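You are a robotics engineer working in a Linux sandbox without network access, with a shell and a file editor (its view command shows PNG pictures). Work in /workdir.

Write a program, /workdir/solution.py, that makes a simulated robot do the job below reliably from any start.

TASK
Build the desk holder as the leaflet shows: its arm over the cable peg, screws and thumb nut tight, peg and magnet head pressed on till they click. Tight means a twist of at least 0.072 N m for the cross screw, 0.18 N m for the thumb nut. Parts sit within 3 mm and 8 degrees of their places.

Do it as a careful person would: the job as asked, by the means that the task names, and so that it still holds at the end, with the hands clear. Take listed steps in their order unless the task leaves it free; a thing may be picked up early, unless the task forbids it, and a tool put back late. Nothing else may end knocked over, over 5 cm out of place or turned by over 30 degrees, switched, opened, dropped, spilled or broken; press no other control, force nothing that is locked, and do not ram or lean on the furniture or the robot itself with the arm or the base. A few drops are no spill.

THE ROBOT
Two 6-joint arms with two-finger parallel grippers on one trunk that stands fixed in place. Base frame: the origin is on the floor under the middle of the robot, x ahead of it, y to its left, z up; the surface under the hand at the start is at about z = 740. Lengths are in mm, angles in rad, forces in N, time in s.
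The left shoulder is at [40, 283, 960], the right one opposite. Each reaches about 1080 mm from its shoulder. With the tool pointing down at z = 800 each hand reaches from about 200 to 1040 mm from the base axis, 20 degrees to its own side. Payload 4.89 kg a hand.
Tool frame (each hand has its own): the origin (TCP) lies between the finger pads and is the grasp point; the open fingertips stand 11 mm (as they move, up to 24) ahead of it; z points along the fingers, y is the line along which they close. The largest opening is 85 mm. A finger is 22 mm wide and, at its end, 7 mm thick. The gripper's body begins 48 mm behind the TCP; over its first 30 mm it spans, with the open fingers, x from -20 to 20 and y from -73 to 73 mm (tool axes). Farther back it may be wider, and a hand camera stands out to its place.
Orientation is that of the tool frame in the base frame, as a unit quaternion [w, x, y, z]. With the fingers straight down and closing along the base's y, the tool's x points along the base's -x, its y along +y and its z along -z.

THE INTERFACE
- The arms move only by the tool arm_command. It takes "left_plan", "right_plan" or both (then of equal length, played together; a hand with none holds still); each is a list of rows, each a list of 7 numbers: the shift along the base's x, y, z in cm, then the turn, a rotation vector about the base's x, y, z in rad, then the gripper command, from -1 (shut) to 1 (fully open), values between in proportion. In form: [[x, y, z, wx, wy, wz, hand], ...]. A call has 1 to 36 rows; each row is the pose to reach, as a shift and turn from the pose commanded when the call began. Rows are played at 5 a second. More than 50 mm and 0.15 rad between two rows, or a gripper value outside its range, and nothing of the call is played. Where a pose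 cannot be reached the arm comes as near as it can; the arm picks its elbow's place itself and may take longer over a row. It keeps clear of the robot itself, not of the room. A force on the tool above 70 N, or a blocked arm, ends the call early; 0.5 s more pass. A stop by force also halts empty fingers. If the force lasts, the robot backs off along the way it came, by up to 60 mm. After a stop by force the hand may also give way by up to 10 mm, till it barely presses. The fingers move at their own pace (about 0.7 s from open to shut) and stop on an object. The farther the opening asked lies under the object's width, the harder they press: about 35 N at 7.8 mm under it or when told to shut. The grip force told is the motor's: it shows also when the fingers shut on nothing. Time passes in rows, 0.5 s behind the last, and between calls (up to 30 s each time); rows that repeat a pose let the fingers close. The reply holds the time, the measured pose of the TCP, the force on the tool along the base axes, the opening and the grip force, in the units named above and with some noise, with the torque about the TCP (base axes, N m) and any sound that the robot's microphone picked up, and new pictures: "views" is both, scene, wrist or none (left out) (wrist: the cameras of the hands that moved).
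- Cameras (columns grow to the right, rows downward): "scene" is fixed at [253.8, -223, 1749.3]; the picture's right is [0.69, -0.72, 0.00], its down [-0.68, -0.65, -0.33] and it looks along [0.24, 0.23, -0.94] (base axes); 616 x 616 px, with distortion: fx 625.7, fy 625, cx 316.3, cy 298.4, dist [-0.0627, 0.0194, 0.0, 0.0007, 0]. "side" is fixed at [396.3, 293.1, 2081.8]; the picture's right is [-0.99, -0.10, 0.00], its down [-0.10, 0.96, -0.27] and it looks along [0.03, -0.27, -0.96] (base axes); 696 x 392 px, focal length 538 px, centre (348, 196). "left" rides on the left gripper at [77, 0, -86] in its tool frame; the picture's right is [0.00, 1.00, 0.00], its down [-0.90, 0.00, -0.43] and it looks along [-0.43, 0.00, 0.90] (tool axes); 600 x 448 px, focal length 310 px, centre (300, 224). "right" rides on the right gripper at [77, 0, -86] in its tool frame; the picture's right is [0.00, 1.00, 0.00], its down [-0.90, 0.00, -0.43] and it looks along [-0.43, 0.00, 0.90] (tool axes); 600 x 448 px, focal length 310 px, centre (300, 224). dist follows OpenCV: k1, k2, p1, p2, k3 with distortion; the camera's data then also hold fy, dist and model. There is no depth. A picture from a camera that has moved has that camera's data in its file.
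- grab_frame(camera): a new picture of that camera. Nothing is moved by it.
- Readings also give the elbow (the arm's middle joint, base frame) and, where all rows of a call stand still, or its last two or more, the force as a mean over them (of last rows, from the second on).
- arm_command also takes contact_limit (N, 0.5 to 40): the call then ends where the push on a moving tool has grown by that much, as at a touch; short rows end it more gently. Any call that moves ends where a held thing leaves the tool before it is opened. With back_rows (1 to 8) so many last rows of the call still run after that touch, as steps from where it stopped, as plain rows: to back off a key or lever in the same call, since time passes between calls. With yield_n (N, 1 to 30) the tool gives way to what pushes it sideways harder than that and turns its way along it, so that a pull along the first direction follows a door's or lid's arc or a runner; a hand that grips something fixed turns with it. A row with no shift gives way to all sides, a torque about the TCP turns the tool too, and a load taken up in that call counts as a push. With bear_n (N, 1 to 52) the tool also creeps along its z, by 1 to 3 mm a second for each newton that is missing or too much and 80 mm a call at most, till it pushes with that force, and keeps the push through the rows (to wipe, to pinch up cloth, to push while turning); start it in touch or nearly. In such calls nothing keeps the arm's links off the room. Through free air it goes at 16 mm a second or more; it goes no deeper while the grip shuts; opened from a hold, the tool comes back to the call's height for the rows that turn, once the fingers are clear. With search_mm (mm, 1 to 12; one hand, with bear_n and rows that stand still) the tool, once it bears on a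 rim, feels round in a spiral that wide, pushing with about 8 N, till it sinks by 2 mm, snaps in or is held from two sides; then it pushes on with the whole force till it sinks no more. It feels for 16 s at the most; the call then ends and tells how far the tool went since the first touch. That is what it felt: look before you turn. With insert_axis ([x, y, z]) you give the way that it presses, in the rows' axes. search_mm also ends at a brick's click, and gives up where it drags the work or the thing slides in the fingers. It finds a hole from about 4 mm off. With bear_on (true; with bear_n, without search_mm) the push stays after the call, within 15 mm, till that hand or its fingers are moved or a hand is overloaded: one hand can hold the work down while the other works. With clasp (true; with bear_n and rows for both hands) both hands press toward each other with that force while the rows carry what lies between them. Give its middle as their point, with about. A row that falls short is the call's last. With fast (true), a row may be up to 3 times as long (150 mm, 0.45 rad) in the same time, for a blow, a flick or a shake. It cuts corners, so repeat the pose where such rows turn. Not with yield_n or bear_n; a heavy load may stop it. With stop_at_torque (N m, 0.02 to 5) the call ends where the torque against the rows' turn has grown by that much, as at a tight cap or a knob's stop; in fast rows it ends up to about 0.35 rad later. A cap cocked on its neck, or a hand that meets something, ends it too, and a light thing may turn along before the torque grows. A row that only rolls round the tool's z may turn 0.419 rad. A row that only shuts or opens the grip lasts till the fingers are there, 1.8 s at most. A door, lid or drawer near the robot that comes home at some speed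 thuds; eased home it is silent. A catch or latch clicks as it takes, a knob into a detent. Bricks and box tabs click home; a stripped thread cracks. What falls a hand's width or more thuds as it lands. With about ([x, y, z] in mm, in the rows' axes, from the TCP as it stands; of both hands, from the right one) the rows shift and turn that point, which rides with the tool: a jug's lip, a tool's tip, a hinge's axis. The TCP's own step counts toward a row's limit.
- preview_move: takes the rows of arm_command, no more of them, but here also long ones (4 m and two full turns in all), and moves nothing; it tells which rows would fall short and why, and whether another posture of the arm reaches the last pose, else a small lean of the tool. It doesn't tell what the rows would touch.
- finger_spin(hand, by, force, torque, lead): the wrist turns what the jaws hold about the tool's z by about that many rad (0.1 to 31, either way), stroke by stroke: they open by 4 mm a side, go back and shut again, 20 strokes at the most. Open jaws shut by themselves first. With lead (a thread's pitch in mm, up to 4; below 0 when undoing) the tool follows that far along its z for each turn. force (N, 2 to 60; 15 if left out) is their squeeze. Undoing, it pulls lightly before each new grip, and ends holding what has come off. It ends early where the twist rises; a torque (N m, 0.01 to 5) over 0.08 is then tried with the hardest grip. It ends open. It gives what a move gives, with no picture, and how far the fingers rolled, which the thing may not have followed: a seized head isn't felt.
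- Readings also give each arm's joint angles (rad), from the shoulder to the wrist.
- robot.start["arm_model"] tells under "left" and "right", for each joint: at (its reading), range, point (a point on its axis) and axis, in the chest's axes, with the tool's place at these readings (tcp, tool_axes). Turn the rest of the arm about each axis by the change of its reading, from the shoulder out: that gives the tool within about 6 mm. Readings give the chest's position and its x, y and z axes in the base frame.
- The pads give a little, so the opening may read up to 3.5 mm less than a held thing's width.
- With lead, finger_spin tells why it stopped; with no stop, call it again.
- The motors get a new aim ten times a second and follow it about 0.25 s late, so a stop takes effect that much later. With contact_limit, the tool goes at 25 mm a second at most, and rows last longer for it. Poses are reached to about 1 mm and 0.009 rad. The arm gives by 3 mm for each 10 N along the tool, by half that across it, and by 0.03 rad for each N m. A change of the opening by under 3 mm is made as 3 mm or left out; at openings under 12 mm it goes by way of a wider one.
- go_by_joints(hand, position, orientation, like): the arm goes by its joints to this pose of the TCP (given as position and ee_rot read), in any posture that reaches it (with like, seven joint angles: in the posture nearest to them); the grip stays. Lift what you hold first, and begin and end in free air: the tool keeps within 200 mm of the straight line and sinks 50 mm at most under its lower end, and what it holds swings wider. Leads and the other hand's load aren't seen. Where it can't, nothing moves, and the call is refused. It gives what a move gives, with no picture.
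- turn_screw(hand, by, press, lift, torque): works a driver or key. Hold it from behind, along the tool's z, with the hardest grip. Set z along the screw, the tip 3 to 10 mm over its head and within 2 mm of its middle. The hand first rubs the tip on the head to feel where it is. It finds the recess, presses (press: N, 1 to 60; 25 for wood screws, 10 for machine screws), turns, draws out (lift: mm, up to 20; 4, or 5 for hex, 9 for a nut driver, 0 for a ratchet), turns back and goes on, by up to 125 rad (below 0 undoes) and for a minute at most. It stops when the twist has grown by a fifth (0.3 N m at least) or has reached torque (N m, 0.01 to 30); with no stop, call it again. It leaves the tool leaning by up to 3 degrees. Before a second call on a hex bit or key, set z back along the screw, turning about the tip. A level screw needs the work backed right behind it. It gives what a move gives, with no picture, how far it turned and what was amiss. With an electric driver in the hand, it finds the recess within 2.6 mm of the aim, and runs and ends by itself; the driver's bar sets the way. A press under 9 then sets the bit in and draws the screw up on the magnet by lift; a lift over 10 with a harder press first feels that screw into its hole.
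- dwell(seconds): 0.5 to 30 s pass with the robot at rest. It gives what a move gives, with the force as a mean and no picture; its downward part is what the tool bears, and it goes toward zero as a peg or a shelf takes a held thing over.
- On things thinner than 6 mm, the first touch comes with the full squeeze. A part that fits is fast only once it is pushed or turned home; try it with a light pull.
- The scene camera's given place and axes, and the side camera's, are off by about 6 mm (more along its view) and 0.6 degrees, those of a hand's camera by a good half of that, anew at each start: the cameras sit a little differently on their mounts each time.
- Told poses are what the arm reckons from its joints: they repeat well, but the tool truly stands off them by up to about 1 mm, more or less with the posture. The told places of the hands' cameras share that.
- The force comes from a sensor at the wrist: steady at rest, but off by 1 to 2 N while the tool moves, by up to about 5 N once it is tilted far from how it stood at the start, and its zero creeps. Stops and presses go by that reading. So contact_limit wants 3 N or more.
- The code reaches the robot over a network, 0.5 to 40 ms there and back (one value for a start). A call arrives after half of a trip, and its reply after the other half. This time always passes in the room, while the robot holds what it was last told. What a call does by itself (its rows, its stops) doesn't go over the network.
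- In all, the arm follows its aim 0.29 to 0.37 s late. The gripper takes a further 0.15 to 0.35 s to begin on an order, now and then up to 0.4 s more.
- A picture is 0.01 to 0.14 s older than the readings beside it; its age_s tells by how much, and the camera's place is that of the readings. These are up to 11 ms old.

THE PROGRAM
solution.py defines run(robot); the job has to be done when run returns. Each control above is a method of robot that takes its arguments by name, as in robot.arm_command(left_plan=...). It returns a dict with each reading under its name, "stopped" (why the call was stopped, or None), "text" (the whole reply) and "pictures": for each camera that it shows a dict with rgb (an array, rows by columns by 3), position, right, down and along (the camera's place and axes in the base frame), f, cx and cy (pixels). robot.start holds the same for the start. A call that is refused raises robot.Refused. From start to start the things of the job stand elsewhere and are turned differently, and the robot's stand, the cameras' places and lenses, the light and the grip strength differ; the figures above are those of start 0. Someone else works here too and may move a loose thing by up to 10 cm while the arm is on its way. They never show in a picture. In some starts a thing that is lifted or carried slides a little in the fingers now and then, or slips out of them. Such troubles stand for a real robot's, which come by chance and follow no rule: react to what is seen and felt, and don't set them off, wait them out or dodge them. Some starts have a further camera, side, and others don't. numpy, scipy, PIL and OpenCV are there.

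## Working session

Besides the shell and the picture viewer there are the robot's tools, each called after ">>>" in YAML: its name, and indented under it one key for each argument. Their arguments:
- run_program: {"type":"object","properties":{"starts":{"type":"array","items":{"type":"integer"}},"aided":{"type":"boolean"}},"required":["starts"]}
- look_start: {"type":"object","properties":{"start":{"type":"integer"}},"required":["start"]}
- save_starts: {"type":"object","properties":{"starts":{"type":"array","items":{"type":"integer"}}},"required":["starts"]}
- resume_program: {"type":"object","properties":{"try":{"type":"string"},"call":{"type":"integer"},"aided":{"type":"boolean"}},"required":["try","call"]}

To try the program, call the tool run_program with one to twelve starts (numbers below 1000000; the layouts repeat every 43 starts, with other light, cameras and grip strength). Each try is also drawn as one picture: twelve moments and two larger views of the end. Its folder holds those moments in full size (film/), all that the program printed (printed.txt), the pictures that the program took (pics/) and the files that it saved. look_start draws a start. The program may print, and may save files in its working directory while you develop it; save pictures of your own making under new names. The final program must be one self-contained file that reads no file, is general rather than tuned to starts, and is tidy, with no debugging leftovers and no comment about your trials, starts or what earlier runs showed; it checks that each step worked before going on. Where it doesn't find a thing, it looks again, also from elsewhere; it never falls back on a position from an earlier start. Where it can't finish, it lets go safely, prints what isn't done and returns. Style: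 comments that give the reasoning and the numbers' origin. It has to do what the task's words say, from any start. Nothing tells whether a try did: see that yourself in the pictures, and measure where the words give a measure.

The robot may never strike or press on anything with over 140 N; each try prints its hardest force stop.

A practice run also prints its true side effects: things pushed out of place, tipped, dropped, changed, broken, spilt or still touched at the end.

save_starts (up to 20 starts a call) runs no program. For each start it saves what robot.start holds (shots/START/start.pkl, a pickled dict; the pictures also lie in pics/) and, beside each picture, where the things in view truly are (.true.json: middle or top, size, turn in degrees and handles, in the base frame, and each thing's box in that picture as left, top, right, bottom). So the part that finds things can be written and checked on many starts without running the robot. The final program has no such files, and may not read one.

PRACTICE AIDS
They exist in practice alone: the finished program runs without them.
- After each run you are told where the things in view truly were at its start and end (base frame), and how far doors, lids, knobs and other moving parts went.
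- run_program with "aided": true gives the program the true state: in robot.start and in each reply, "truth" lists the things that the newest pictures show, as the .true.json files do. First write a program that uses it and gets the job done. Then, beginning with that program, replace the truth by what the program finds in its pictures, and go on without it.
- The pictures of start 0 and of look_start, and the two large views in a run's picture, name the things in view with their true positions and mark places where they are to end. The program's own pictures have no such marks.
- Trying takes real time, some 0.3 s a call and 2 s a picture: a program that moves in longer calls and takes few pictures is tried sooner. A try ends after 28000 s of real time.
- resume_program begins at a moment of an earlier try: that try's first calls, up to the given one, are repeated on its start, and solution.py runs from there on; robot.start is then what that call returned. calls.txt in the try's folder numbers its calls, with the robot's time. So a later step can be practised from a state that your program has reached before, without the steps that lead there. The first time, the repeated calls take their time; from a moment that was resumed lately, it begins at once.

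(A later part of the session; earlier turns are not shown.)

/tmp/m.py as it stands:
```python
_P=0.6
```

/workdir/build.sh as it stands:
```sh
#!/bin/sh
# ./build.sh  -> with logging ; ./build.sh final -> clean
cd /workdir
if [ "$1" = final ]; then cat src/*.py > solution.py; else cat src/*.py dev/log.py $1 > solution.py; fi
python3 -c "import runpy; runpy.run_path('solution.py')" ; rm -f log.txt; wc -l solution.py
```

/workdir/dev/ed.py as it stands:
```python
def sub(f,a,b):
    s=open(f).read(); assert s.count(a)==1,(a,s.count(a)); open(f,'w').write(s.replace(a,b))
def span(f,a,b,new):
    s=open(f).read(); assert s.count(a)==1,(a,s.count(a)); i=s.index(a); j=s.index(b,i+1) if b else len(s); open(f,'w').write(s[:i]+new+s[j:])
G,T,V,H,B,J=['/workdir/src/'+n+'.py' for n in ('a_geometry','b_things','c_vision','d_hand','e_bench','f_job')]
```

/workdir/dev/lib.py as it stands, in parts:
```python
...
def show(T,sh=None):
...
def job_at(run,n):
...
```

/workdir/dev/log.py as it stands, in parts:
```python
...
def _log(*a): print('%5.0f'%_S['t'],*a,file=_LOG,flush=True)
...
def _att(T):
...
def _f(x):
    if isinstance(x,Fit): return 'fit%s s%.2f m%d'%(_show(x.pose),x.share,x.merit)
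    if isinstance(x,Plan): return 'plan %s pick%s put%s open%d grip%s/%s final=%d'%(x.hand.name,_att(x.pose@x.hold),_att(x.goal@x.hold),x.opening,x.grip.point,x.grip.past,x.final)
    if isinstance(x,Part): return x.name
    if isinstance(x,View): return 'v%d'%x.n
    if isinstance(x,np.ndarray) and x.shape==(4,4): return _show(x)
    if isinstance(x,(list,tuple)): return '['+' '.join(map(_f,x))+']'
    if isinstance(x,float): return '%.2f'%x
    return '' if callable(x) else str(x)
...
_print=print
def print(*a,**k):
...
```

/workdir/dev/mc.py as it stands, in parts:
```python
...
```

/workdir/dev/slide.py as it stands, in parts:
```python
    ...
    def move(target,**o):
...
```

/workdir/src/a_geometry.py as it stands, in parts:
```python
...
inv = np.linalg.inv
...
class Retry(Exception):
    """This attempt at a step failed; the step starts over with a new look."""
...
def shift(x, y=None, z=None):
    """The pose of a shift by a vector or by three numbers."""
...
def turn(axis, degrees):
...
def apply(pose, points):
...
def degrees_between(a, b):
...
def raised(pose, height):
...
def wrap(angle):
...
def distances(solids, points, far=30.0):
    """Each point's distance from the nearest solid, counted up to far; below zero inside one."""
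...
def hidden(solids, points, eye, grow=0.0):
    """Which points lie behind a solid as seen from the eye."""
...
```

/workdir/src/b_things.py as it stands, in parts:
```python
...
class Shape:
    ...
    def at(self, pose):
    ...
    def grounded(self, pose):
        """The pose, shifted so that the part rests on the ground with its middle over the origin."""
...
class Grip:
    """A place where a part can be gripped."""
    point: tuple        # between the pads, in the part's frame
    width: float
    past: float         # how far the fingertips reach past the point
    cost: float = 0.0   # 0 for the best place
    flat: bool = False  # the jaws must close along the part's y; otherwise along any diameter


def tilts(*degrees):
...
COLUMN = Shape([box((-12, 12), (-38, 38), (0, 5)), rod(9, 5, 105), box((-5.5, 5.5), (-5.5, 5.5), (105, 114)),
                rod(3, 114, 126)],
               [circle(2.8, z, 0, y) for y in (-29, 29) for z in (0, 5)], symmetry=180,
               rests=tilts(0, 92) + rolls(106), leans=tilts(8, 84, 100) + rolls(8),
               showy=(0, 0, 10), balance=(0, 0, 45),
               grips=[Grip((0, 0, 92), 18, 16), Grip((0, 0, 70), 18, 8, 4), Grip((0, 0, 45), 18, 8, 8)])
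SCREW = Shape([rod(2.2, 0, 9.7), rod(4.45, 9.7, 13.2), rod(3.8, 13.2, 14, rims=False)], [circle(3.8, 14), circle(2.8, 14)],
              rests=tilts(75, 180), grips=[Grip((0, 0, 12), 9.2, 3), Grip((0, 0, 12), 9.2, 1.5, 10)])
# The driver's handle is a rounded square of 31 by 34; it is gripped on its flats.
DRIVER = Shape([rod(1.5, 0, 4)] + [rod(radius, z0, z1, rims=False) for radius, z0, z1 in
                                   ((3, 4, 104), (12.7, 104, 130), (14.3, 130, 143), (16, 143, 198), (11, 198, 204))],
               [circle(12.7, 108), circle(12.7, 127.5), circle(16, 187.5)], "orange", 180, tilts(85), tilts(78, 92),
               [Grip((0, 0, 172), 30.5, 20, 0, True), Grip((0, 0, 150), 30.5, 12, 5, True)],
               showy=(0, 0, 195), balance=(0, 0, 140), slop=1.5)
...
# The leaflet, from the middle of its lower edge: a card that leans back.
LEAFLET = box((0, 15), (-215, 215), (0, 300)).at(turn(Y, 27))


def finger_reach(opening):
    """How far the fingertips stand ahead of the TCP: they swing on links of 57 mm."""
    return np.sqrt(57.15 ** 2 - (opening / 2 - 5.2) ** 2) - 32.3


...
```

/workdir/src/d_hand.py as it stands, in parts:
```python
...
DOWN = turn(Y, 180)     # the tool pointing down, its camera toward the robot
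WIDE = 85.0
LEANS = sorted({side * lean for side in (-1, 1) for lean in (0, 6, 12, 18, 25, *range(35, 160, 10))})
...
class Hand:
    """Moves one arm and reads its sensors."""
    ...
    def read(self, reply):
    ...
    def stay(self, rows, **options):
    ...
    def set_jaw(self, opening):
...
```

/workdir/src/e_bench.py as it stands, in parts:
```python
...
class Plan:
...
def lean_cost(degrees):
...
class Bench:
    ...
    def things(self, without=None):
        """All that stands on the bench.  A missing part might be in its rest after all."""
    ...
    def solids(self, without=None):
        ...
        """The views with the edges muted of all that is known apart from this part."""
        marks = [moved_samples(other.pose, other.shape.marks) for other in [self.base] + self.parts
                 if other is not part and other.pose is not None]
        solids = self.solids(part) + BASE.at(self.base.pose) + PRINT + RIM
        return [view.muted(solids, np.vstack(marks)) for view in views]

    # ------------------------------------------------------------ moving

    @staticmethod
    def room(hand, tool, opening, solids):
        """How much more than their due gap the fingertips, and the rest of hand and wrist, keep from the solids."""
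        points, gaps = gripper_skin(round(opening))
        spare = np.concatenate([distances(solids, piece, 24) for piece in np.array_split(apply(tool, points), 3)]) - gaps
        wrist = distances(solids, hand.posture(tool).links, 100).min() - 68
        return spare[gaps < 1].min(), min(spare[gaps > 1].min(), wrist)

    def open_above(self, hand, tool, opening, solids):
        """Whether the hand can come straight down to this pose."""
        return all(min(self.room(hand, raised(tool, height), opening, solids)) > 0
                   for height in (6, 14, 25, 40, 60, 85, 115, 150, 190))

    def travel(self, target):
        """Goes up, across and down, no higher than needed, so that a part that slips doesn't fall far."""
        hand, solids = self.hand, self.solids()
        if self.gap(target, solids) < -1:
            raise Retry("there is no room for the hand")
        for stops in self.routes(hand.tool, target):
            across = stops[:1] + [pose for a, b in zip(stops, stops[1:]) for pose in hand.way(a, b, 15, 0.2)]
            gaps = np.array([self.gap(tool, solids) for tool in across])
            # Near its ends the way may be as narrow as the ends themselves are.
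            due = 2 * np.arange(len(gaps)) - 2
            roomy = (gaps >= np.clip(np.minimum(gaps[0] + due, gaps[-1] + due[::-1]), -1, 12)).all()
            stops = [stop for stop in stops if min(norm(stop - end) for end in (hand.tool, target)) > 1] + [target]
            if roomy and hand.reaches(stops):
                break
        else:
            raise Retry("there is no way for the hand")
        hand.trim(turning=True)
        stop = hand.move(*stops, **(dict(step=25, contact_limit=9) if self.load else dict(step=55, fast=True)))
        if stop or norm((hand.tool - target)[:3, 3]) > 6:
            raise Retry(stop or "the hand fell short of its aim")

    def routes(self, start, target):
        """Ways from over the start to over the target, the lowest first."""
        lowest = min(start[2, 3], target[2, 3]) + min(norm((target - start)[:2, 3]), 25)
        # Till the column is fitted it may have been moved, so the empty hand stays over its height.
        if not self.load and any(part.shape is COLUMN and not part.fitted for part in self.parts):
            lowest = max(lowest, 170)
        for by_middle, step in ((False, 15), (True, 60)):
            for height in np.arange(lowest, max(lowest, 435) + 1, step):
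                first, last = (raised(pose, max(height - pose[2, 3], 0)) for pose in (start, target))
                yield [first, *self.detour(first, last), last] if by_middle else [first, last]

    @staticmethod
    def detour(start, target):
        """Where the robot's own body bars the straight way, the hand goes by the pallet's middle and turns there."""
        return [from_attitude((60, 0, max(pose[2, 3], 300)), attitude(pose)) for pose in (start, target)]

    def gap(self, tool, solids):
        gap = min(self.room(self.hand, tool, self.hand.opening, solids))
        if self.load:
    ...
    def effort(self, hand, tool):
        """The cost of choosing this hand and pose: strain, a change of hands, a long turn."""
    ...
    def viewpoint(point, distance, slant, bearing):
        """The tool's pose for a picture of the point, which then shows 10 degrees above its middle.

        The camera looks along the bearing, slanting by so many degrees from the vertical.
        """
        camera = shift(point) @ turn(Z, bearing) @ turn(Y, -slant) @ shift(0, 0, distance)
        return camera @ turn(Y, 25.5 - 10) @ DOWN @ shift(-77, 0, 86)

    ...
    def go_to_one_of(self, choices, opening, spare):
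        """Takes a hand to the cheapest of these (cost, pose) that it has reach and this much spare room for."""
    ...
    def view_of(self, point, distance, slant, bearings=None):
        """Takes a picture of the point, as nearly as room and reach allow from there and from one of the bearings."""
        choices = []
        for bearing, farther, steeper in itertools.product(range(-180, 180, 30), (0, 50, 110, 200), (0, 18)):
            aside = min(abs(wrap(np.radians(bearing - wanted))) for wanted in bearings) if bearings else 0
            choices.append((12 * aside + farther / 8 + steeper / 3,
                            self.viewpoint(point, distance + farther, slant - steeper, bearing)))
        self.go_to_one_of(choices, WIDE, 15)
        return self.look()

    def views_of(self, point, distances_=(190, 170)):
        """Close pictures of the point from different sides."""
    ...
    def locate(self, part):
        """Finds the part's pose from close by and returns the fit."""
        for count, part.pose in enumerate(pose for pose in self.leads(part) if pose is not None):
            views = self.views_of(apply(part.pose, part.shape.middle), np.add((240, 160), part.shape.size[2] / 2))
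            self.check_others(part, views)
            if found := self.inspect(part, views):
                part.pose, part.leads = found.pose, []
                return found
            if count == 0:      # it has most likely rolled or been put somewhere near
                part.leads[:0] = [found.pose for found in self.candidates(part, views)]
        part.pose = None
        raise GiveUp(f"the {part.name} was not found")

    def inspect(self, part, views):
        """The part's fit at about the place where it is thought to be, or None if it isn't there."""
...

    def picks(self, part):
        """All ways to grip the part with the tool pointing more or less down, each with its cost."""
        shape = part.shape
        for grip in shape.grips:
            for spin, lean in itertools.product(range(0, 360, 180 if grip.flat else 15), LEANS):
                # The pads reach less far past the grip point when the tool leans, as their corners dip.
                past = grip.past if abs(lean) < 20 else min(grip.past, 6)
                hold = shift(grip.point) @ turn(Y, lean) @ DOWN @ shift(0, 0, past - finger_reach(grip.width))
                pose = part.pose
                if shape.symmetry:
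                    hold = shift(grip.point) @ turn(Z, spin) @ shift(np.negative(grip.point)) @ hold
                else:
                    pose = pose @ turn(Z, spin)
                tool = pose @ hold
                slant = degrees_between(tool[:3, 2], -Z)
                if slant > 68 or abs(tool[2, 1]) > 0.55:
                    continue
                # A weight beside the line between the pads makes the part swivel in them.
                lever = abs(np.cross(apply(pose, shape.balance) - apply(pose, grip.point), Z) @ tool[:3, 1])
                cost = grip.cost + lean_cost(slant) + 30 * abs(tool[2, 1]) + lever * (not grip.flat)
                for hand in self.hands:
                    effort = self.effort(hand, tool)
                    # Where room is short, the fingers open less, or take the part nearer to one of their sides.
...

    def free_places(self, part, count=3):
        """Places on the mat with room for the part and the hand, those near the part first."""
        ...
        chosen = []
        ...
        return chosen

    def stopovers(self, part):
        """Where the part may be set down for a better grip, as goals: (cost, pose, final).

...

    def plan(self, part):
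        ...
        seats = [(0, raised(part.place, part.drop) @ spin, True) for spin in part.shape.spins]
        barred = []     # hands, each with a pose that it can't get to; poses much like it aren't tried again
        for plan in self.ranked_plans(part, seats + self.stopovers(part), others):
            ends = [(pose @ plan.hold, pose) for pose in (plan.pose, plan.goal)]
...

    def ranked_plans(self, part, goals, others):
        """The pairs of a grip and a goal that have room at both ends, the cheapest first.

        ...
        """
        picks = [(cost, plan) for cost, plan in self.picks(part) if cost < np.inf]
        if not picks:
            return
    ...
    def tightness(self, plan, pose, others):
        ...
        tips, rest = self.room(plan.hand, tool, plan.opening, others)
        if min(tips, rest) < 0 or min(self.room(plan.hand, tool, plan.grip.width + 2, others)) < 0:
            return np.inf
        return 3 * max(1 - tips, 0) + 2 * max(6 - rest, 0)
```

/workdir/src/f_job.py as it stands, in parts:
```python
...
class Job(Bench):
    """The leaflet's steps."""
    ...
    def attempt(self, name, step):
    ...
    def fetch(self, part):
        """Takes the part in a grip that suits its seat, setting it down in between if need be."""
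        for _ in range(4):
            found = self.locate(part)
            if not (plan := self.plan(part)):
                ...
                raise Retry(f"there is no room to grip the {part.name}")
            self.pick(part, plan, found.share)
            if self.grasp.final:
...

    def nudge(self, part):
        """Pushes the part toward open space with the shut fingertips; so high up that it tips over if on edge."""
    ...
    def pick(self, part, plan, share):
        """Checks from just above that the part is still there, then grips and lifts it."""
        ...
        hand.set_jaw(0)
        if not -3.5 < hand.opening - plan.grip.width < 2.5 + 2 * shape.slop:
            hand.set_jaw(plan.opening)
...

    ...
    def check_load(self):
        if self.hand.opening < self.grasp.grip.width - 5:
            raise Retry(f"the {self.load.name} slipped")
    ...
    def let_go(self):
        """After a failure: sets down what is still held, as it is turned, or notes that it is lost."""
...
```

View /workdir/v/o.png

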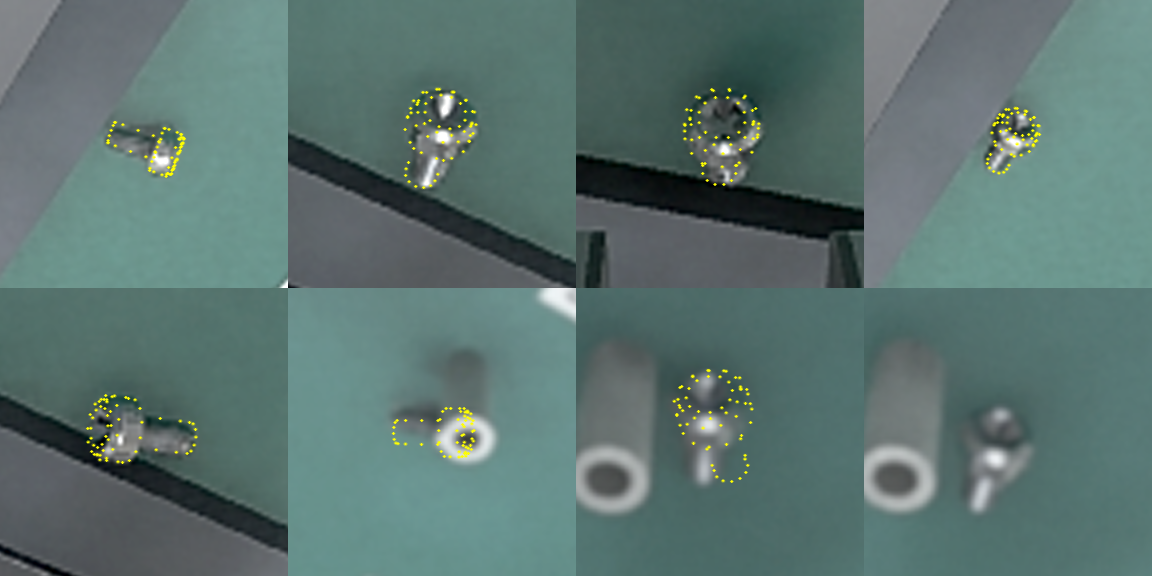

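```bash
cd /workdir && for f in runs/01[89]_*/log.txt runs/02*_*/log.txt; do awk -v r=${f:5:11} '/inspect \[screw\] -> mid/{ly=($0~/ t(7|8)[0-9]\.[0-9] /); m=$0; sub(/.*mid/,"",m); sub(/ t.*/,"",m)} /plan \[screw\]/{ if (ly && $0 ~ /final/) {p=$0; sub(/.*pick/,"",p); sub(/grip\(0, 0, 12\)/,"",p); gsub(/ spin -?[0-9]*/,"",p); gsub(/\[[-0-9 ]*lean/,"[",p); on=1; s=""} ; next} on&&/ pick /{w=$NF; s=s" "w; if ($0~/Retry/){print r,m,p,"MISS";on=0}} on&&/lower/{s=s" "$NF} on&&/set_down|PRINT|measure/{print r,m,p,s,($0~/Retry|PRINT/?"FAIL":$5);on=0}' $f; done | cut -c1-150; cat dev/mc.py
```

```text
028_start15 (42.4 105.5 3.9 [ 43 -26] put[ -25 0] open16 /3 final=1 v48 MISS
028_start15 (43.0 104.9 3.9 [ 38 -32] put[ -25 -0] open23 /3 final=1 v52  w8.8 0.24 0.38
029_start11 (19.9 80.8 3.9 [ -19 -6] put[ 53 -14] open23 /1.5 final=0 v37 MISS
029_start28 (25.9 163.9 3.9 [ 5 40] put[ 34 -9] open23 /3 final=0 v41  w9.1 1.10 None
029_start30 (-4.8 215.8 3.9 [ 22 -20] put[ 23 39] open23 /3 final=0 v42  w9.2 0.08 None
exec(open('/workdir/dev/lib.py').read())
rng=np.random.default_rng(int(sys.argv[1])); N=int(sys.argv[2])
R='runs/017_start0'
import re
views={m[1]:int(m[2]) for m in re.finditer(r'plan \[(.*?)\].* v(\d+)',open(R+'/log.txt').read())}
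RESTS={'cable peg':tilts(0,90,90,180),'column':tilts(0,92,92)+[turn(X,106)],'screw':tilts(75,75,75,180),'screwdriver':tilts(85),'foot cover':[turn(X,a) for a in (0,0,90,180)],
 'arm':tilts(0,0,194)+rolls(90,-90),'washer':tilts(0),'thumb nut':tilts(0,0,90,180),'magnet head':tilts(0,0,180)}
def gt(c,o,s): raise Retry('NUDGE%d'%len(c))
for name in sys.argv[3:] or RESTS:
  for k in range(N):
    j,v=job_at(R,views[name]); p=[q for q in j.parts if q.name==name][-1]; others=j.solids(p)
    while True:
        i=rng.integers(len(RESTS[name])); T=turn(Z,rng.uniform(0,360))@RESTS[name][i]
        c=np.array([20+rng.normal()*70,rng.normal()*110,0])
        T=shift(c-apply(T,p.shape.middle)*(1,1,0))@T; T=raised(T,ground_height(FLOORS+FIXTURES[:2],c[None])[0]-apply(T,p.shape.skin)[:,2].min())
        if abs(c[0])<190 and distances(others,apply(T,p.shape.skin)).min()>-.1: break
    p.pose=T; t=time.time(); out=[]
    for n in range(4):
        if not (x:=j.plan(p)): 
            j.go_to_one_of=gt; 
            try: j.nudge(p)
            except Retry as e: out.append(str(e))
            break
        out.append('%d>%d'%(degrees_between((x.pose@x.hold)[:3,2],-Z),degrees_between((x.goal@x.hold)[:3,2],-Z)))
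        if x.final: break
        p.pose=x.goal
    else: out.append('LOOP')
    print(name,i,show(T,p.shape),' '.join(out),'%.0fs'%(time.time()-t),flush=True)
```

```bash
cd /workdir && python3 - <<'E'
exec(open('/workdir/dev/ed.py').read())
sub(T,'''    flat: bool = False  # the jaws must close along the part's y; otherwise along any diameter
''','''    flat: bool = False  # the jaws must close along the part's y; otherwise along any diameter
    give: float = 3.5   # the opening may read this much less than the width
''')
span(B,"        choices = []\n        for bearing, farther","        self.go_to_one_of(choices, WIDE, 15)",'''        screens = [solid for solid in RESTS + self.things() if distances([solid], np.array([point]))[0] > 3]
        choices = []
        for bearing, farther, steeper in itertools.product(range(-180, 180, 30), (0, 50, 110, 200), (0, 18)):
            tool = self.viewpoint(point, distance + farther, slant - steeper, bearing)
            aside = min(abs(wrap(np.radians(bearing - wanted))) for wanted in bearings) if bearings else 0
            screened = hidden(screens, np.array([point]), apply(tool, CAMERA), 2.5)[0]
            choices.append((12 * aside + farther / 8 + steeper / 3 + 12 * screened * (distance < 300), tool))
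''')
sub(B,"@ DOWN @ shift(-77, 0, 86)","@ DOWN @ shift(-CAMERA)")
sub(T,'''def finger_reach(opening):''','''CAMERA = np.array([77, 0, -86])     # in the tool frame


def finger_reach(opening):''')
sub(T,'''.at(turn(Y, 27))


CAMERA''','''.at(turn(Y, 27))

CAMERA''')
sub(B,'''                part.pose, part.leads = found.pose, []
                return found
''','''                part.pose, part.leads = found.pose, []
                if part.shape is SCREW and not part.is_home:    # too small and shiny to be measured from there
                    found = self.inspect(part, self.views_of(apply(part.pose, SCREW.middle), [115] * 3)) or found
                    part.pose = found.pose
                return found
''')
span(B,"    def picks(self, part):","    def free_places(",'''    @staticmethod
    def holds(part):
        """The proper ways to hold the part, with the tool pointing more or less down: (cost, pose, hold, grip)."""
        shape = part.shape
        for grip in shape.grips:
            for spin, lean in itertools.product(range(0, 360, 180 if grip.flat else 15), LEANS):
                # The pads reach less far past the grip point when the tool leans, as their corners dip.
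                past = grip.past if abs(lean) < 20 else min(grip.past, 6)
                hold = shift(grip.point) @ turn(Y, lean) @ DOWN @ shift(0, 0, past - finger_reach(grip.width))
                pose = part.pose
                if shape.symmetry:
                    hold = shift(grip.point) @ turn(Z, spin) @ shift(np.negative(grip.point)) @ hold
                else:
                    pose = pose @ turn(Z, spin)
                tool = pose @ hold
                slant = degrees_between(tool[:3, 2], -Z)
                if slant < 68 and abs(tool[2, 1]) < 0.55:
                    # A weight beside the line between the pads makes the part swivel in them.
                    lever = abs(np.cross(apply(pose, shape.balance) - apply(pose, grip.point), Z) @ tool[:3, 1])
                    cost = grip.cost + lean_cost(slant) + 30 * abs(tool[2, 1]) + lever * (not grip.flat)
                    yield cost, pose, hold, grip

    @staticmethod
    def pinches(part):
        """Makeshift holds from straight above, across the part's middle as it lies.  It may turn in them."""
        middle, found = apply(part.pose, part.shape.middle), []
        for spin in range(0, 360, 15):
            frame = inv(part.pose) @ shift(middle) @ turn(Z, spin) @ DOWN
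            skin = apply(inv(frame), part.shape.skin)
            low, high = np.percentile(skin[np.abs(skin[:, 0]) < 11], (0, 100), axis=0)
            frame, width = frame @ shift(0, (low[1] + high[1]) / 2, 0), high[1] - low[1]
            grip = Grip(tuple(frame[:3, 3]), width, min(high[2] - 0.9, 5), give=min(width - 3, 9))
            found.append((width, part.pose, frame @ shift(0, 0, grip.past - finger_reach(width)), grip))
        return [pinch for pinch in found if pinch[0] < min(width for width, *_ in found) + 6]

    def picks(self, holds):
        """Each of these holds for each hand that reaches it, as (cost, plan)."""
        for (cost, pose, hold, grip), hand in itertools.product(holds, self.hands):
            if (effort := self.effort(hand, pose @ hold)) < np.inf:
                # Where room is short, the fingers open less, or take the part nearer to one of their sides.
                for slack, aside in itertools.product((14, 7), (0, -5, 5, -8.5, 8.5)):
                    yield (cost + effort + 5 * (slack < 14) + aside ** 2 / 5,
                           Plan(hand, pose, hold @ shift(aside, 0, 0), grip, grip.width + slack))

''')
span(B,"    def stopovers(self, part):","        barred = []",'''    def stopovers(self, part, rests):
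        """Goals (cost, pose, final) at free places on the mat, in each of these (cost, rest)."""
        rests = [(cost, part.shape.grounded(rest)) for cost, rest in rests]
        return [(cost + 4 * rank, shift(place) @ turn(Z, spin) @ rest, False)
                for rank, place in enumerate(self.free_places(part))
                for cost, rest in rests for spin in range(0, 360, 30)]

    def plan_fitting(self, part):
        """Plans to take the part to its seat; else to stand it upright, or to turn it half of the way there."""
        goals = [(0, raised(part.place, part.drop) @ spin, True) for spin in part.shape.spins]
        goals += [(30, part.home @ spin, False) for spin in part.shape.spins if part.socket]
        rests = [(60, np.eye(4))] * (not part.socket)
        rests += [(200, rest) for rest in tilts(90, -90) if degrees_between(part.pose[:3, 2], Z) > 110]
        return self.plan(part, self.holds(part), goals + self.stopovers(part, rests))

    def plan_clearing(self, part):
        """Plans to move the part, as it lies, to where there is more room."""
        return self.plan(part, [*self.holds(part), *self.pinches(part)], self.stopovers(part, [(0, part.pose)]))

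    def plan(self, part, holds, goals):
        """The best pair of a hold and a goal that a hand can carry out, or None."""
        others = self.solids(part)
''')
sub(B,"self.ranked_plans(part, seats + self.stopovers(part), others):","self.ranked_plans(part, list(self.picks(holds)), goals, others):")
sub(B,"    def ranked_plans(self, part, goals, others):","    def ranked_plans(self, part, picks, goals, others):")
sub(B,'''        picks = [(cost, plan) for cost, plan in self.picks(part) if cost < np.inf]
''','')
sub(B,'''        if min(tips, rest) < 0 or min(self.room(plan.hand, tool, plan.grip.width + 2, others)) < 0:
''','''        shut = plan.grip.width + (2 if pose[2, 2] > 0.99 else -plan.grip.give)      # a tube is as wide as its screw
        if min(tips, rest) < 0 or min(self.room(plan.hand, tool, shut, others)) < 0:
''')
span(J,'''        for _ in range(4):
            found = self.locate(part)''','''            self.pick(part, plan, found.share)''','''        for regrips in range(5):
            found = self.locate(part)
            if not (plan := self.plan_fitting(part) or not regrips and self.plan_clearing(part)):
                part.misses.append(part.pose)
                self.nudge(part)
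                raise Retry(f"there is no room to grip the {part.name}")
''')
sub(J,"if not -3.5 < hand.opening","if not -plan.grip.give < hand.opening")
sub(J,'''        if self.hand.opening < self.grasp.grip.width - 5:''','''        if self.hand.opening < self.grasp.grip.width - self.grasp.grip.give - 1.5:''')
sub(T,"grips=[Grip((0, 0, 12), 9.2, 3), Grip((0, 0, 12), 9.2, 1.5, 10)])","grips=[Grip((0, 0, 12), 9.2, 3)])")
f='/workdir/dev/log.py'
sub(f,"x.grip.point,x.grip.past,x.final)","np.round(x.grip.point),'%.1f w%.1f a%.1f'%(x.grip.past,x.grip.width,apply(inv(x.hold),x.grip.point)[0]),x.final)")
f='/workdir/dev/mc.py'
sub(f,"if not (x:=j.plan(p)): ","if not (x:=j.plan_fitting(p) or not n and j.plan_clearing(p)): ")
sub(f,"out.append('%d>%d'%(","out.append('P'*(x.grip.give!=3.5)+'%d>%d'%(")
E
sed -i "s/x.grip.give!=3.5/int(x.grip.give!=3.5)/" dev/mc.py
cat > /tmp/x.py <<'E'
exec(open('/workdir/dev/lib.py').read())
rng=np.random.default_rng(1)
def sh(x): return 'None' if not x else '%s %d>%d w%.1f past%.1f a%.1f o%.0f fin%d %s'%(x.hand.name,degrees_between((x.pose@x.hold)[:3,2],-Z),degrees_between((x.goal@x.hold)[:3,2],-Z),x.grip.width,x.grip.past,apply(inv(x.hold),x.grip.point)[0],x.opening,x.final,show(x.goal))
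for r,n in (('runs/029_start11',38),('runs/029_start11',43),('runs/029_start13',43),('runs/029_start13',47),('runs/028_start12',114)):
    j,v=job_at(r,n); p=j.arm if n==114 else j.screws[0]; t=time.time()
    x=j.plan_fitting(p); y=None if x else j.plan_clearing(p)
    print(show(p.pose,p.shape),sh(x),'|',sh(y),'%.0fs'%(time.time()-t))
    if y: p.pose=y.goal; print('    then',sh(j.plan_fitting(p)))
E
python3 /tmp/x.py; python3 dev/mc.py 3 12 screw
```

```text
(19.9 80.8 3.9 t75 y152) None | left 0>0 w9.9 past3.0 a-5.0 o24 fin0 (-78.1 83.5 2.1 t75 y152) 3s
    then right 49>25 w9.2 past3.0 a-8.5 o23 fin1 (64.6 29.3 10.5 t0 y-90)
(25.0 77.2 3.9 t75 y-124) None | None 5s
(-6.4 120.7 3.9 t75 y131) None | left 0>0 w10.4 past3.0 a5.0 o24 fin0 (-75.6 84.9 2.1 t75 y131) 2s
    then left 10>65 w9.2 past3.0 a5.0 o23 fin0 (-20.0 120.0 12.0 t0 y30)
(-7.2 115.0 3.9 t75 y128) None | left 0>0 w15.1 past3.0 a5.0 o29 fin0 (-81.0 83.3 2.1 t75 y128) 2s
    then left 57>18 w9.2 past3.0 a-8.5 o23 fin1 (64.3 29.7 10.5 t0 y-75)
(115.4 -130.9 12.0 t90 y76) None | right 0>0 w15.0 past5.0 a8.5 o29 fin0 (-106.6 57.9 12.0 t90 y76) 0s
    then None
screw 3 (49.3 -62.5 14.2 t180 y-95) P0>0 NUDGE216 15s
screw 0 (4.9 -222.2 3.9 t75 y34) 50>25 1s
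screw 0 (-15.4 -20.1 11.1 t75 y107) NUDGE91 6s
screw 3 (155.5 -29.7 7.0 t180 y31) P0>0 NUDGE204 12s
screw 1 (-42.1 -32.1 3.9 t75 y-105) NUDGE32 6s
screw 0 (91.5 -105.6 3.9 t75 y-93) 10>65 25>25 6s
screw 3 (-44.8 64.2 7.0 t180 y-127) P0>0 NUDGE213 14s
screw 1 (5.0 -86.1 3.9 t75 y-46) 39>35 25>25 6s
screw 1 (24.3 -106.1 3.9 t75 y-91) 10>65 25>25 6s
screw 3 (-44.0 78.1 7.0 t180 y-106) P0>0 NUDGE213 13s
screw 1 (131.3 -131.0 3.9 t75 y19) 29>45 25>25 5s
screw 3 (-53.4 154.7 7.0 t180 y-110) P0>0 NUDGE209 12s
```

```bash
cd /workdir && python3 - <<'E'
exec(open('/workdir/dev/ed.py').read())
sub(B,"for width, *_ in found) + 6]","for width, *_ in found) + 8]")
sub(B,"grip = Grip(tuple(frame[:3, 3]), width, min(high[2] - 0.9, 5), give","grip = Grip(tuple(frame[:3, 3]), width, min(high[2] - 0.9, 5), give")
E
python3 /tmp/x.py | sed -n 3,4p; python3 dev/mc.py 3 24 screw | grep -v "^screw 3"
```

```text
(25.0 77.2 3.9 t75 y-124) None | left 0>0 w15.2 past3.0 a-5.0 o29 fin0 (-73.3 71.1 2.1 t75 y-124) 3s
    then left 10>65 w9.2 past3.0 a5.0 o23 fin0 (-20.0 120.0 12.0 t0 y30)
screw 0 (4.9 -222.2 3.9 t75 y34) 50>25 1s
screw 0 (-15.4 -20.1 11.1 t75 y107) P0>0 50>25 4s
screw 1 (-42.1 -32.1 3.9 t75 y-105) P0>0 50>25 4s
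screw 0 (91.5 -105.6 3.9 t75 y-93) 10>65 25>25 6s
screw 1 (5.0 -86.1 3.9 t75 y-46) 39>35 25>25 5s
screw 1 (24.3 -106.1 3.9 t75 y-91) 10>65 25>25 6s
screw 1 (131.3 -131.0 3.9 t75 y19) 29>45 25>25 5s
screw 1 (-100.3 185.0 3.9 t75 y107) 50>25 1s
screw 0 (72.7 125.2 3.9 t75 y-13) 10>65 25>25 6s
screw 2 (-36.0 -88.0 3.9 t75 y-106) 50>25 2s
screw 2 (19.7 133.5 3.9 t75 y178) 10>65 25>25 7s
screw 2 (77.2 -87.4 3.9 t75 y-170) 20>54 25>25 7s
screw 1 (124.9 164.6 3.9 t75 y126) 0>0 10>65 25>25 7s
screw 0 (-22.6 58.6 11.1 t75 y-163) 20>54 1s
screw 0 (102.2 117.4 3.9 t75 y-92) 10>65 25>25 7s
screw 1 (143.2 81.6 3.9 t75 y114) 30>45 25>25 6s
screw 2 (53.9 -77.2 3.9 t75 y146) P0>0 50>25 3s
```

```bash
cd /workdir && cat > dev/drops.py <<'E'

_rng=np.random.default_rng(int(_time.time()*1e6)%999999)
def _drop(self,p):
    t0=_S['t']; self.attempt('fetch '+p.name,lambda:self.fetch(p)); hand=self.hand
    _log('CYCLE',p.name,'%.0f s'%(_S['t']-t0)); p.misses.clear()
    def play(poses,**o):
        del hand.play
        k=int(_rng.integers(1,max(min(len(poses)-2,11 if _rng.random()<.7 else 99),2)))
        hand.play(poses[:k]); hand.stay(2)
        hand.set_jaw(self.grasp.grip.width+8)
        if p.shape in (COLUMN,DRIVER): hand.move(raised(hand.tool,60))
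        hand.set_jaw(0); _log('INJECT',p.name,_att(hand.tool)); return 'injected'
    hand.play=play
    try: self.travel(raised(self.grasp.goal,p.entry+14)@inv(self.held))
    except Retry: hand.__dict__.pop('play',None)
    self.let_go()
_st=Job.steps
def _st2(self):
    s=_st(self); P={p.name:p for p in self.parts[::-1]}; P['screw2']=self.screws[1]
    D=lambda *names:[('drop '+n,lambda p=P[n]:_drop(self,p)) for n in names for _ in range(_N.get(n,0))]
    return s[:1]+D('cable peg')+s[1:2]+D('column')+s[2:3]+D('screw')+s[3:4]+D('screw2')+s[4:5]+D('magnet head','washer','arm','thumb nut','foot cover','screwdriver')+s[5:_END]
Job.steps=_st2
_sj=Hand.set_jaw
def _sj2(self,o):
    _sj(self,o)
    if o==0: _S['shut']=self.opening
Hand.set_jaw=_sj2
def print(*a,**k):
    if 'file' in k: return _print(*a,**k)
    _log('PRINT',*a,'shut',_S.get('shut'))
    if 'Starting' not in a[0]: _print(a[0][:100])
E
echo "_END=99; _N={'cable peg':1,'column':1,'screw':4,'screw2':4,'magnet head':1,'washer':2,'arm':2,'thumb nut':1,'foot cover':1,'screwdriver':2}" > /tmp/m.py; ./build.sh "dev/drops.py /tmp/m.py"
```

```text
2056 solution.py
```

>>> run_program:
  starts: [13,32,33,34,37,38]
  aided: true

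```text
start 13: the program ran to its end; ended at 906 s after 795 calls; force stops 0; side effects: none; picture: runs/030_start13/film.png
truly, at the start (base frame, mm): flanged column middle [459.0, 184.0, 815.0], turned 8.0 degrees; foot cover middle [392.0, 302.0, 759.0], turned -143.0 degrees; holder arm middle [610.0, -10.0, 773.0], turned -90.0 degrees; nylon washer middle [495.0, -10.0, 762.0], turned -90.0 degrees; cross screw middle [515.0, 290.0, 771.0], turned -90.0 degrees; cross screw middle [515.0, 240.0, 771.0], turned -90.0 degrees; thumb nut middle [674.0, -146.0, 759.0], turned 65.0 degrees; magnet head middle [444.0, -175.0, 761.0], turned -178.0 degrees; cable peg middle [663.0, 159.0, 764.0], turned -25.0 degrees; cross screwdriver middle [553.0, 378.0, 854.0], turned 81.0 degrees; green-sealed box middle [648.0, 585.0, 807.0], turned -90.0 degrees; red-sealed box middle [706.0, 583.0, 807.0], turned -90.0 degrees; weighted base middle [575.0, 120.0, 758.0], turned -90.0 degrees; blue-sealed box middle [764.0, 585.0, 807.0], turned -90.0 degrees; desk holder pallet middle [535.0, 120.0, 781.0], turned -90.0 degrees; desk holder leaflet middle [863.0, 146.0, 873.0], turned -83.0 degrees
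truly, at the end (base frame, mm): flanged column middle [600.0, 120.0, 824.0], turned -90.0 degrees; foot cover middle [392.0, 302.0, 759.0], turned -143.0 degrees; holder arm middle [609.0, -10.0, 773.0], turned -90.0 degrees; nylon washer middle [495.0, -10.0, 762.0], turned -90.0 degrees; cross screw middle [604.0, 289.0, 756.0], turned -65.0 degrees; cross screw middle [600.0, 149.0, 767.0], turned 33.0 degrees; thumb nut middle [674.0, -146.0, 759.0], turned 65.0 degrees; magnet head middle [444.0, -175.0, 761.0], turned -178.0 degrees; cable peg middle [547.0, 120.0, 766.0], turned -6.0 degrees; green-sealed box middle [648.0, 585.0, 807.0], turned -90.0 degrees; cross screwdriver middle [553.0, 378.0, 854.0], turned 81.0 degrees; red-sealed box middle [706.0, 583.0, 807.0], turned -90.0 degrees; blue-sealed box middle [764.0, 585.0, 807.0], turned -90.0 degrees
Stopped at drop screw2: it failed each time.  Not done: drop screw2, drop screw2, setting the second

start 32: the program ran to its end; ended at 1193 s after 993 calls; force stops 0; side effects: none; picture: runs/030_start32/film.png
truly, at the start (base frame, mm): flanged column middle [279.0, -68.0, 815.0], turned 138.0 degrees; foot cover middle [300.0, 30.0, 759.0], turned 32.0 degrees; holder arm middle [460.0, -210.0, 773.0], turned -90.0 degrees; nylon washer middle [345.0, -210.0, 762.0], turned -90.0 degrees; cross screw middle [365.0, 90.0, 771.0], turned -90.0 degrees; cross screw middle [365.0, 40.0, 771.0], turned -90.0 degrees; thumb nut middle [250.0, -176.0, 759.0], turned -9.0 degrees; magnet head middle [251.0, -256.0, 761.0], turned -51.0 degrees; cable peg middle [387.0, -237.0, 764.0], turned 113.0 degrees; desk holder leaflet middle [707.0, -70.0, 873.0], turned -82.0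 degrees; cross screwdriver middle [403.0, 179.0, 854.0], turned 81.0 degrees; weighted base middle [425.0, -80.0, 758.0], turned -90.0 degrees; desk holder pallet middle [385.0, -80.0, 781.0], turned -90.0 degrees; red-sealed box middle [556.0, 383.0, 807.0], turned -90.0 degrees
truly, at the end (base frame, mm): flanged column middle [450.0, -80.0, 824.0], turned 90.0 degrees; foot cover middle [322.0, 57.0, 759.0], turned 37.0 degrees; holder arm middle [460.0, -210.0, 773.0], turned -90.0 degrees; nylon washer middle [345.0, -210.0, 762.0], turned -90.0 degrees; cross screw middle [366.0, 90.0, 776.0], turned 91.0 degrees; cross screw middle [450.0, -51.0, 767.0], turned 163.0 degrees; thumb nut middle [250.0, -176.0, 759.0], turned -9.0 degrees; magnet head middle [251.0, -256.0, 761.0], turned -51.0 degrees; cable peg middle [397.0, -80.0, 766.0], turned 135.0 degrees; export carton back bottom flap middle [496.0, 635.0, 751.0], turned to 0.0 degrees (shut 90.0, open 0.0); export carton right bottom flap middle [500.0, 605.0, 744.0], turned to -0.0 degrees (shut 90.0, open 0.0); export carton back wall middle [610.0, 635.0, 751.0], turned to 178.0 degrees (shut 90.0, open 0.0); green-sealed box middle [498.0, 385.0, 807.0], turned -90.0 degrees; export carton front bottom flap middle [496.0, 785.0, 742.0], turned to 0.0 degrees (shut 90.0, open 0.0); export carton left bottom flap middle [500.0, 815.0, 748.0], turned to 0.0 degrees (shut 90.0, open 0.0); red-sealed box middle [556.0, 383.0, 807.0], turned -90.0 degrees
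truly, parts that move: export carton back bottom flap turns from 90 (shut) to 0 (open) degrees: 0 at the start, 0 to 0 on the way, 0 at the end; export carton back wall turns from 90 (shut) to 0 (open) degrees: 178 at the start, 178 to 178 on the way, 178 at the end; export carton front bottom flap turns from 90 (shut) to 0 (open) degrees: 0 at the start, 0 to 0 on the way, 0 at the end; export carton left bottom flap turns from 90 (shut) to 0 (open) degrees: 0 at the start, 0 to 0 on the way, 0 at the end; export carton right bottom flap turns from 90 (shut) to 0 (open) degrees: -0 at the start, -0 to -0 on the way, -0 at the end
Stopped at drop screw2: the screw was not found.  Not done: drop screw2, drop screw2, drop screw2, s

start 33: the program ran to its end; ended at 836 s after 688 calls; force stops 0; side effects: none; picture: runs/030_start33/film.png
truly, at the start (base frame, mm): flanged column middle [721.0, 94.0, 815.0], turned 149.0 degrees; foot cover middle [480.0, -80.0, 759.0], turned 107.0 degrees; holder arm middle [660.0, -160.0, 773.0], turned -90.0 degrees; nylon washer middle [545.0, -160.0, 762.0], turned -90.0 degrees; cross screw middle [565.0, 140.0, 771.0], turned -90.0 degrees; cross screw middle [565.0, 90.0, 771.0], turned -90.0 degrees; thumb nut middle [709.0, -91.0, 759.0], turned 135.0 degrees; magnet head middle [459.0, -244.0, 761.0], turned -142.0 degrees; cable peg middle [489.0, -9.0, 764.0], turned -165.0 degrees; cross screwdriver middle [603.0, 229.0, 854.0], turned 81.0 degrees; desk holder pallet middle [585.0, -30.0, 781.0], turned -90.0 degrees; weighted base middle [625.0, -30.0, 758.0], turned -90.0 degrees; desk holder leaflet middle [889.0, -73.0, 873.0], turned -95.0 degrees; green-sealed box middle [698.0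, 435.0, 807.0], turned -90.0 degrees; red-sealed box middle [756.0, 433.0, 807.0], turned -90.0 degrees
truly, at the end (base frame, mm): flanged column middle [650.0, -30.0, 824.0], turned 90.0 degrees; foot cover middle [480.0, -80.0, 759.0], turned 107.0 degrees; holder arm middle [660.0, -160.0, 773.0], turned -90.0 degrees; nylon washer middle [545.0, -160.0, 762.0], turned -90.0 degrees; cross screw middle [565.0, 140.0, 771.0], turned -90.0 degrees; cross screw middle [591.0, 67.0, 756.0], turned 90.0 degrees; thumb nut middle [709.0, -91.0, 759.0], turned 135.0 degrees; magnet head middle [459.0, -244.0, 761.0], turned -142.0 degrees; cable peg middle [597.0, -30.0, 766.0], turned 128.0 degrees; export carton back bottom flap middle [696.0, 685.0, 751.0], turned to 0.0 degrees (shut 90.0, open 0.0); green-sealed box middle [698.0, 435.0, 807.0], turned -90.0 degrees
truly, parts that move: export carton back bottom flap turns from 90 (shut) to 0 (open) degrees: 0 at the start, 0 to 0 on the way, 0 at the end; export carton right bottom flap turns from 90 (shut) to 0 (open) degrees: -0 at the start, -0 to -0 on the way, -0 at the end
Stopped at drop screw: it failed each time.  Not done: drop screw, drop screw, setting the first scr

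start 34: the program ran to its end; ended at 1449 s after 1213 calls; force stops 0; side effects: none; picture: runs/030_start34/film.png
truly, at the start (base frame, mm): flanged column middle [366.0, 112.0, 815.0], turned -131.0 degrees; foot cover middle [427.0, 205.0, 759.0], turned -180.0 degrees; holder arm middle [560.0, -160.0, 773.0], turned -90.0 degrees; nylon washer middle [445.0, -160.0, 762.0], turned -90.0 degrees; cross screw middle [465.0, 140.0, 771.0], turned -90.0 degrees; cross screw middle [465.0, 90.0, 771.0], turned -90.0 degrees; thumb nut middle [573.0, -325.0, 759.0], turned -102.0 degrees; magnet head middle [434.0, -271.0, 761.0], turned -94.0 degrees; cable peg middle [482.0, -180.0, 764.0], turned -85.0 degrees; cross screwdriver middle [503.0, 228.0, 854.0], turned 81.0 degrees; weighted base middle [525.0, -30.0, 758.0], turned -90.0 degrees; desk holder pallet middle [485.0, -30.0, 781.0], turned -90.0 degrees; desk holder leaflet middle [818.0, -10.0, 873.0], turned -85.0 degrees; green-sealed box middle [598.0, 435.0, 807.0], turned -90.0 degrees; red-sealed box middle [656.0, 433.0, 807.0], turned -90.0 degrees
truly, at the end (base frame, mm): flanged column middle [550.0, -30.0, 824.0], turned -90.0 degrees; foot cover middle [427.0, 205.0, 759.0], turned -180.0 degrees; holder arm middle [560.0, -160.0, 773.0], turned -90.0 degrees; nylon washer middle [445.0, -160.0, 762.0], turned -90.0 degrees; cross screw middle [515.0, -48.0, 765.0], turned 139.0 degrees; cross screw middle [550.0, -1.0, 767.0], turned -50.0 degrees; thumb nut middle [573.0, -325.0, 759.0], turned -103.0 degrees; magnet head middle [434.0, -271.0, 761.0], turned -95.0 degrees; cable peg middle [497.0, -30.0, 766.0], turned -169.0 degrees; export carton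 back bottom flap middle [596.0, 685.0, 751.0], turned to 0.0 degrees (shut 90.0, open 0.0); green-sealed box middle [598.0, 435.0, 807.0], turned -90.0 degrees; red-sealed box middle [656.0, 433.0, 807.0], turned -90.0 degrees
truly, parts that move: export carton back bottom flap turns from 90 (shut) to 0 (open) degrees: 0 at the start, 0 to 0 on the way, 0 at the end; export carton right bottom flap turns from 90 (shut) to 0 (open) degrees: -0 at the start, -0 to -0 on the way, -0 at the end; export carton front bottom flap turns from 90 (shut) to 0 (open) degrees: 0 at the start, 0 to 0 on the way, 0 at the end; export carton back wall turns from 90 (shut) to 0 (open) degrees: 178 at the start, 178 to 178 on the way, 178 at the end
Stopped at drop screw2: the screw was not found.  Not done: drop screw2, setting the second screw in

start 37: the program ran to its end; ended at 2939 s after 1827 calls; force stops 0; side effects: none; picture: runs/030_start37/film.png
truly, at the start (base frame, mm): flanged column middle [391.0, -19.0, 815.0], turned 176.0 degrees; foot cover middle [281.0, 89.0, 759.0], turned -62.0 degrees; holder arm middle [510.0, -60.0, 773.0], turned -90.0 degrees; nylon washer middle [395.0, -60.0, 762.0], turned -90.0 degrees; cross screw middle [415.0, 190.0, 771.0], turned -90.0 degrees; thumb nut middle [291.0, 0.0, 759.0], turned 38.0 degrees; magnet head middle [410.0, -248.0, 757.0], turned 27.0 degrees; cable peg middle [289.0, 277.0, 764.0], turned 51.0 degrees; cross screwdriver middle [453.0, 328.0, 854.0], turned 81.0 degrees; red-sealed box middle [606.0, 533.0, 807.0], turned -90.0 degrees; blue-sealed box middle [664.0, 535.0, 807.0], turned -90.0 degrees; green-sealed box middle [548.0, 535.0, 807.0], turned -90.0 degrees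; orange-sealed box middle [722.0, 533.0, 807.0], turned -90.0 degrees; desk holder leaflet middle [765.0, 72.0, 873.0], turned -77.0 degrees; ribbed foam stand middle [635.0, 535.0, 757.0], turned -90.0 degrees; weighted base middle [475.0, 70.0, 758.0], turned -90.0 degrees
truly, at the end (base frame, mm): flanged column middle [500.0, 70.0, 824.0], turned -90.0 degrees; foot cover middle [500.0, 70.0, 768.0], turned -90.0 degrees; holder arm middle [475.0, 70.0, 879.0], turned -91.0 degrees; nylon washer middle [500.0, 71.0, 878.0], turned 82.0 degrees; thumb nut middle [500.0, 70.0, 887.0], turned 56.0 degrees; magnet head middle [448.0, 70.0, 892.0], turned 89.0 degrees; cable peg middle [447.0, 70.0, 766.0], turned 37.0 degrees; green-sealed box middle [548.0, 535.0, 807.0], turned -90.0 degrees; red-sealed box middle [606.0, 533.0, 807.0], turned -90.0 degrees; blue-sealed box middle [664.0, 535.0, 807.0], turned -90.0 degrees; cross screwdriver middle [457.0, 329.0, 854.0], turned 112.0 degrees; export carton right bottom flap middle [550.0, 755.0, 744.0], turned to -0.0 degrees (shut 90.0, open 0.0); export carton back bottom flap middle [546.0, 785.0, 751.0], turned to 0.0 degrees (shut 90.0, open 0.0); ribbed foam stand middle [635.0, 535.0, 757.0], turned -90.0 degrees; orange-sealed box middle [722.0, 533.0, 807.0], turned -90.0 degrees; export carton right wall middle [660.0, 755.0, 744.0], turned to 2.0 degrees (shut 90.0, open 0.0)
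truly, parts that move: export carton right bottom flap turns from 90 (shut) to 0 (open) degrees: -0 at the start, -0 to -0 on the way, -0 at the end; export carton back bottom flap turns from 90 (shut) to 0 (open) degrees: 0 at the start, 0 to 0 on the way, 0 at the end; export carton right wall turns from 90 (shut) to 0 (open) degrees: 2 at the start, 2 to 2 on the way, 2 at the end
The desk holder is built.

start 38: the program ran to its end; ended at 640 s after 545 calls; force stops 0; side effects: none; picture: runs/030_start38/film.png
truly, at the start (base frame, mm): flanged column middle [427.0, 25.0, 815.0], turned 60.0 degrees; foot cover middle [342.0, 169.0, 759.0], turned 29.0 degrees; holder arm middle [560.0, -110.0, 773.0], turned -90.0 degrees; nylon washer middle [445.0, -110.0, 762.0], turned -90.0 degrees; thumb nut middle [612.0, -47.0, 759.0], turned 136.0 degrees; magnet head middle [364.0, -95.0, 761.0], turned -87.0 degrees; cable peg middle [572.0, 200.0, 764.0], turned -79.0 degrees; cross screwdriver middle [503.0, 278.0, 854.0], turned 81.0 degrees; red-sealed box middle [656.0, 483.0, 807.0], turned -90.0 degrees; blue-sealed box middle [714.0, 485.0, 807.0], turned -90.0 degrees; orange-sealed box middle [772.0, 483.0, 807.0], turned -90.0 degrees; green-sealed box middle [598.0, 485.0, 807.0], turned -90.0 degrees; ribbed foam stand middle [685.0, 485.0, 757.0], turned -90.0 degrees; desk holder leaflet middle [810.0, -14.0, 873.0], turned -86.0 degrees; weighted base middle [525.0, 20.0, 758.0], turned -90.0 degrees; desk holder pallet middle [485.0, 20.0, 781.0], turned -90.0 degrees
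truly, at the end (base frame, mm): flanged column middle [550.0, 20.0, 824.0], turned 90.0 degrees; foot cover middle [342.0, 169.0, 759.0], turned 29.0 degrees; holder arm middle [560.0, -110.0, 773.0], turned -90.0 degrees; nylon washer middle [445.0, -110.0, 762.0], turned -90.0 degrees; cross screw middle [465.0, 190.0, 771.0], turned -90.0 degrees; cross screw middle [489.0, 131.0, 755.0], turned 22.0 degrees; thumb nut middle [612.0, -47.0, 759.0], turned 136.0 degrees; magnet head middle [364.0, -95.0, 761.0], turned -88.0 degrees; green-sealed box middle [598.0, 485.0, 807.0], turned -90.0 degrees; red-sealed box middle [656.0, 483.0, 807.0], turned -90.0 degrees; export carton back bottom flap middle [596.0, 735.0, 751.0], turned to 0.0 degrees (shut 90.0, open 0.0); blue-sealed box middle [714.0, 485.0, 807.0], turned -90.0 degrees; cross screwdriver middle [503.0, 278.0, 854.0], turned 81.0 degrees
truly, parts that move: export carton back bottom flap turns from 90 (shut) to 0 (open) degrees: 0 at the start, 0 to 0 on the way, 0 at the end
Stopped at drop screw: it failed each time.  Not done: drop screw, drop screw, drop screw, setting t
```

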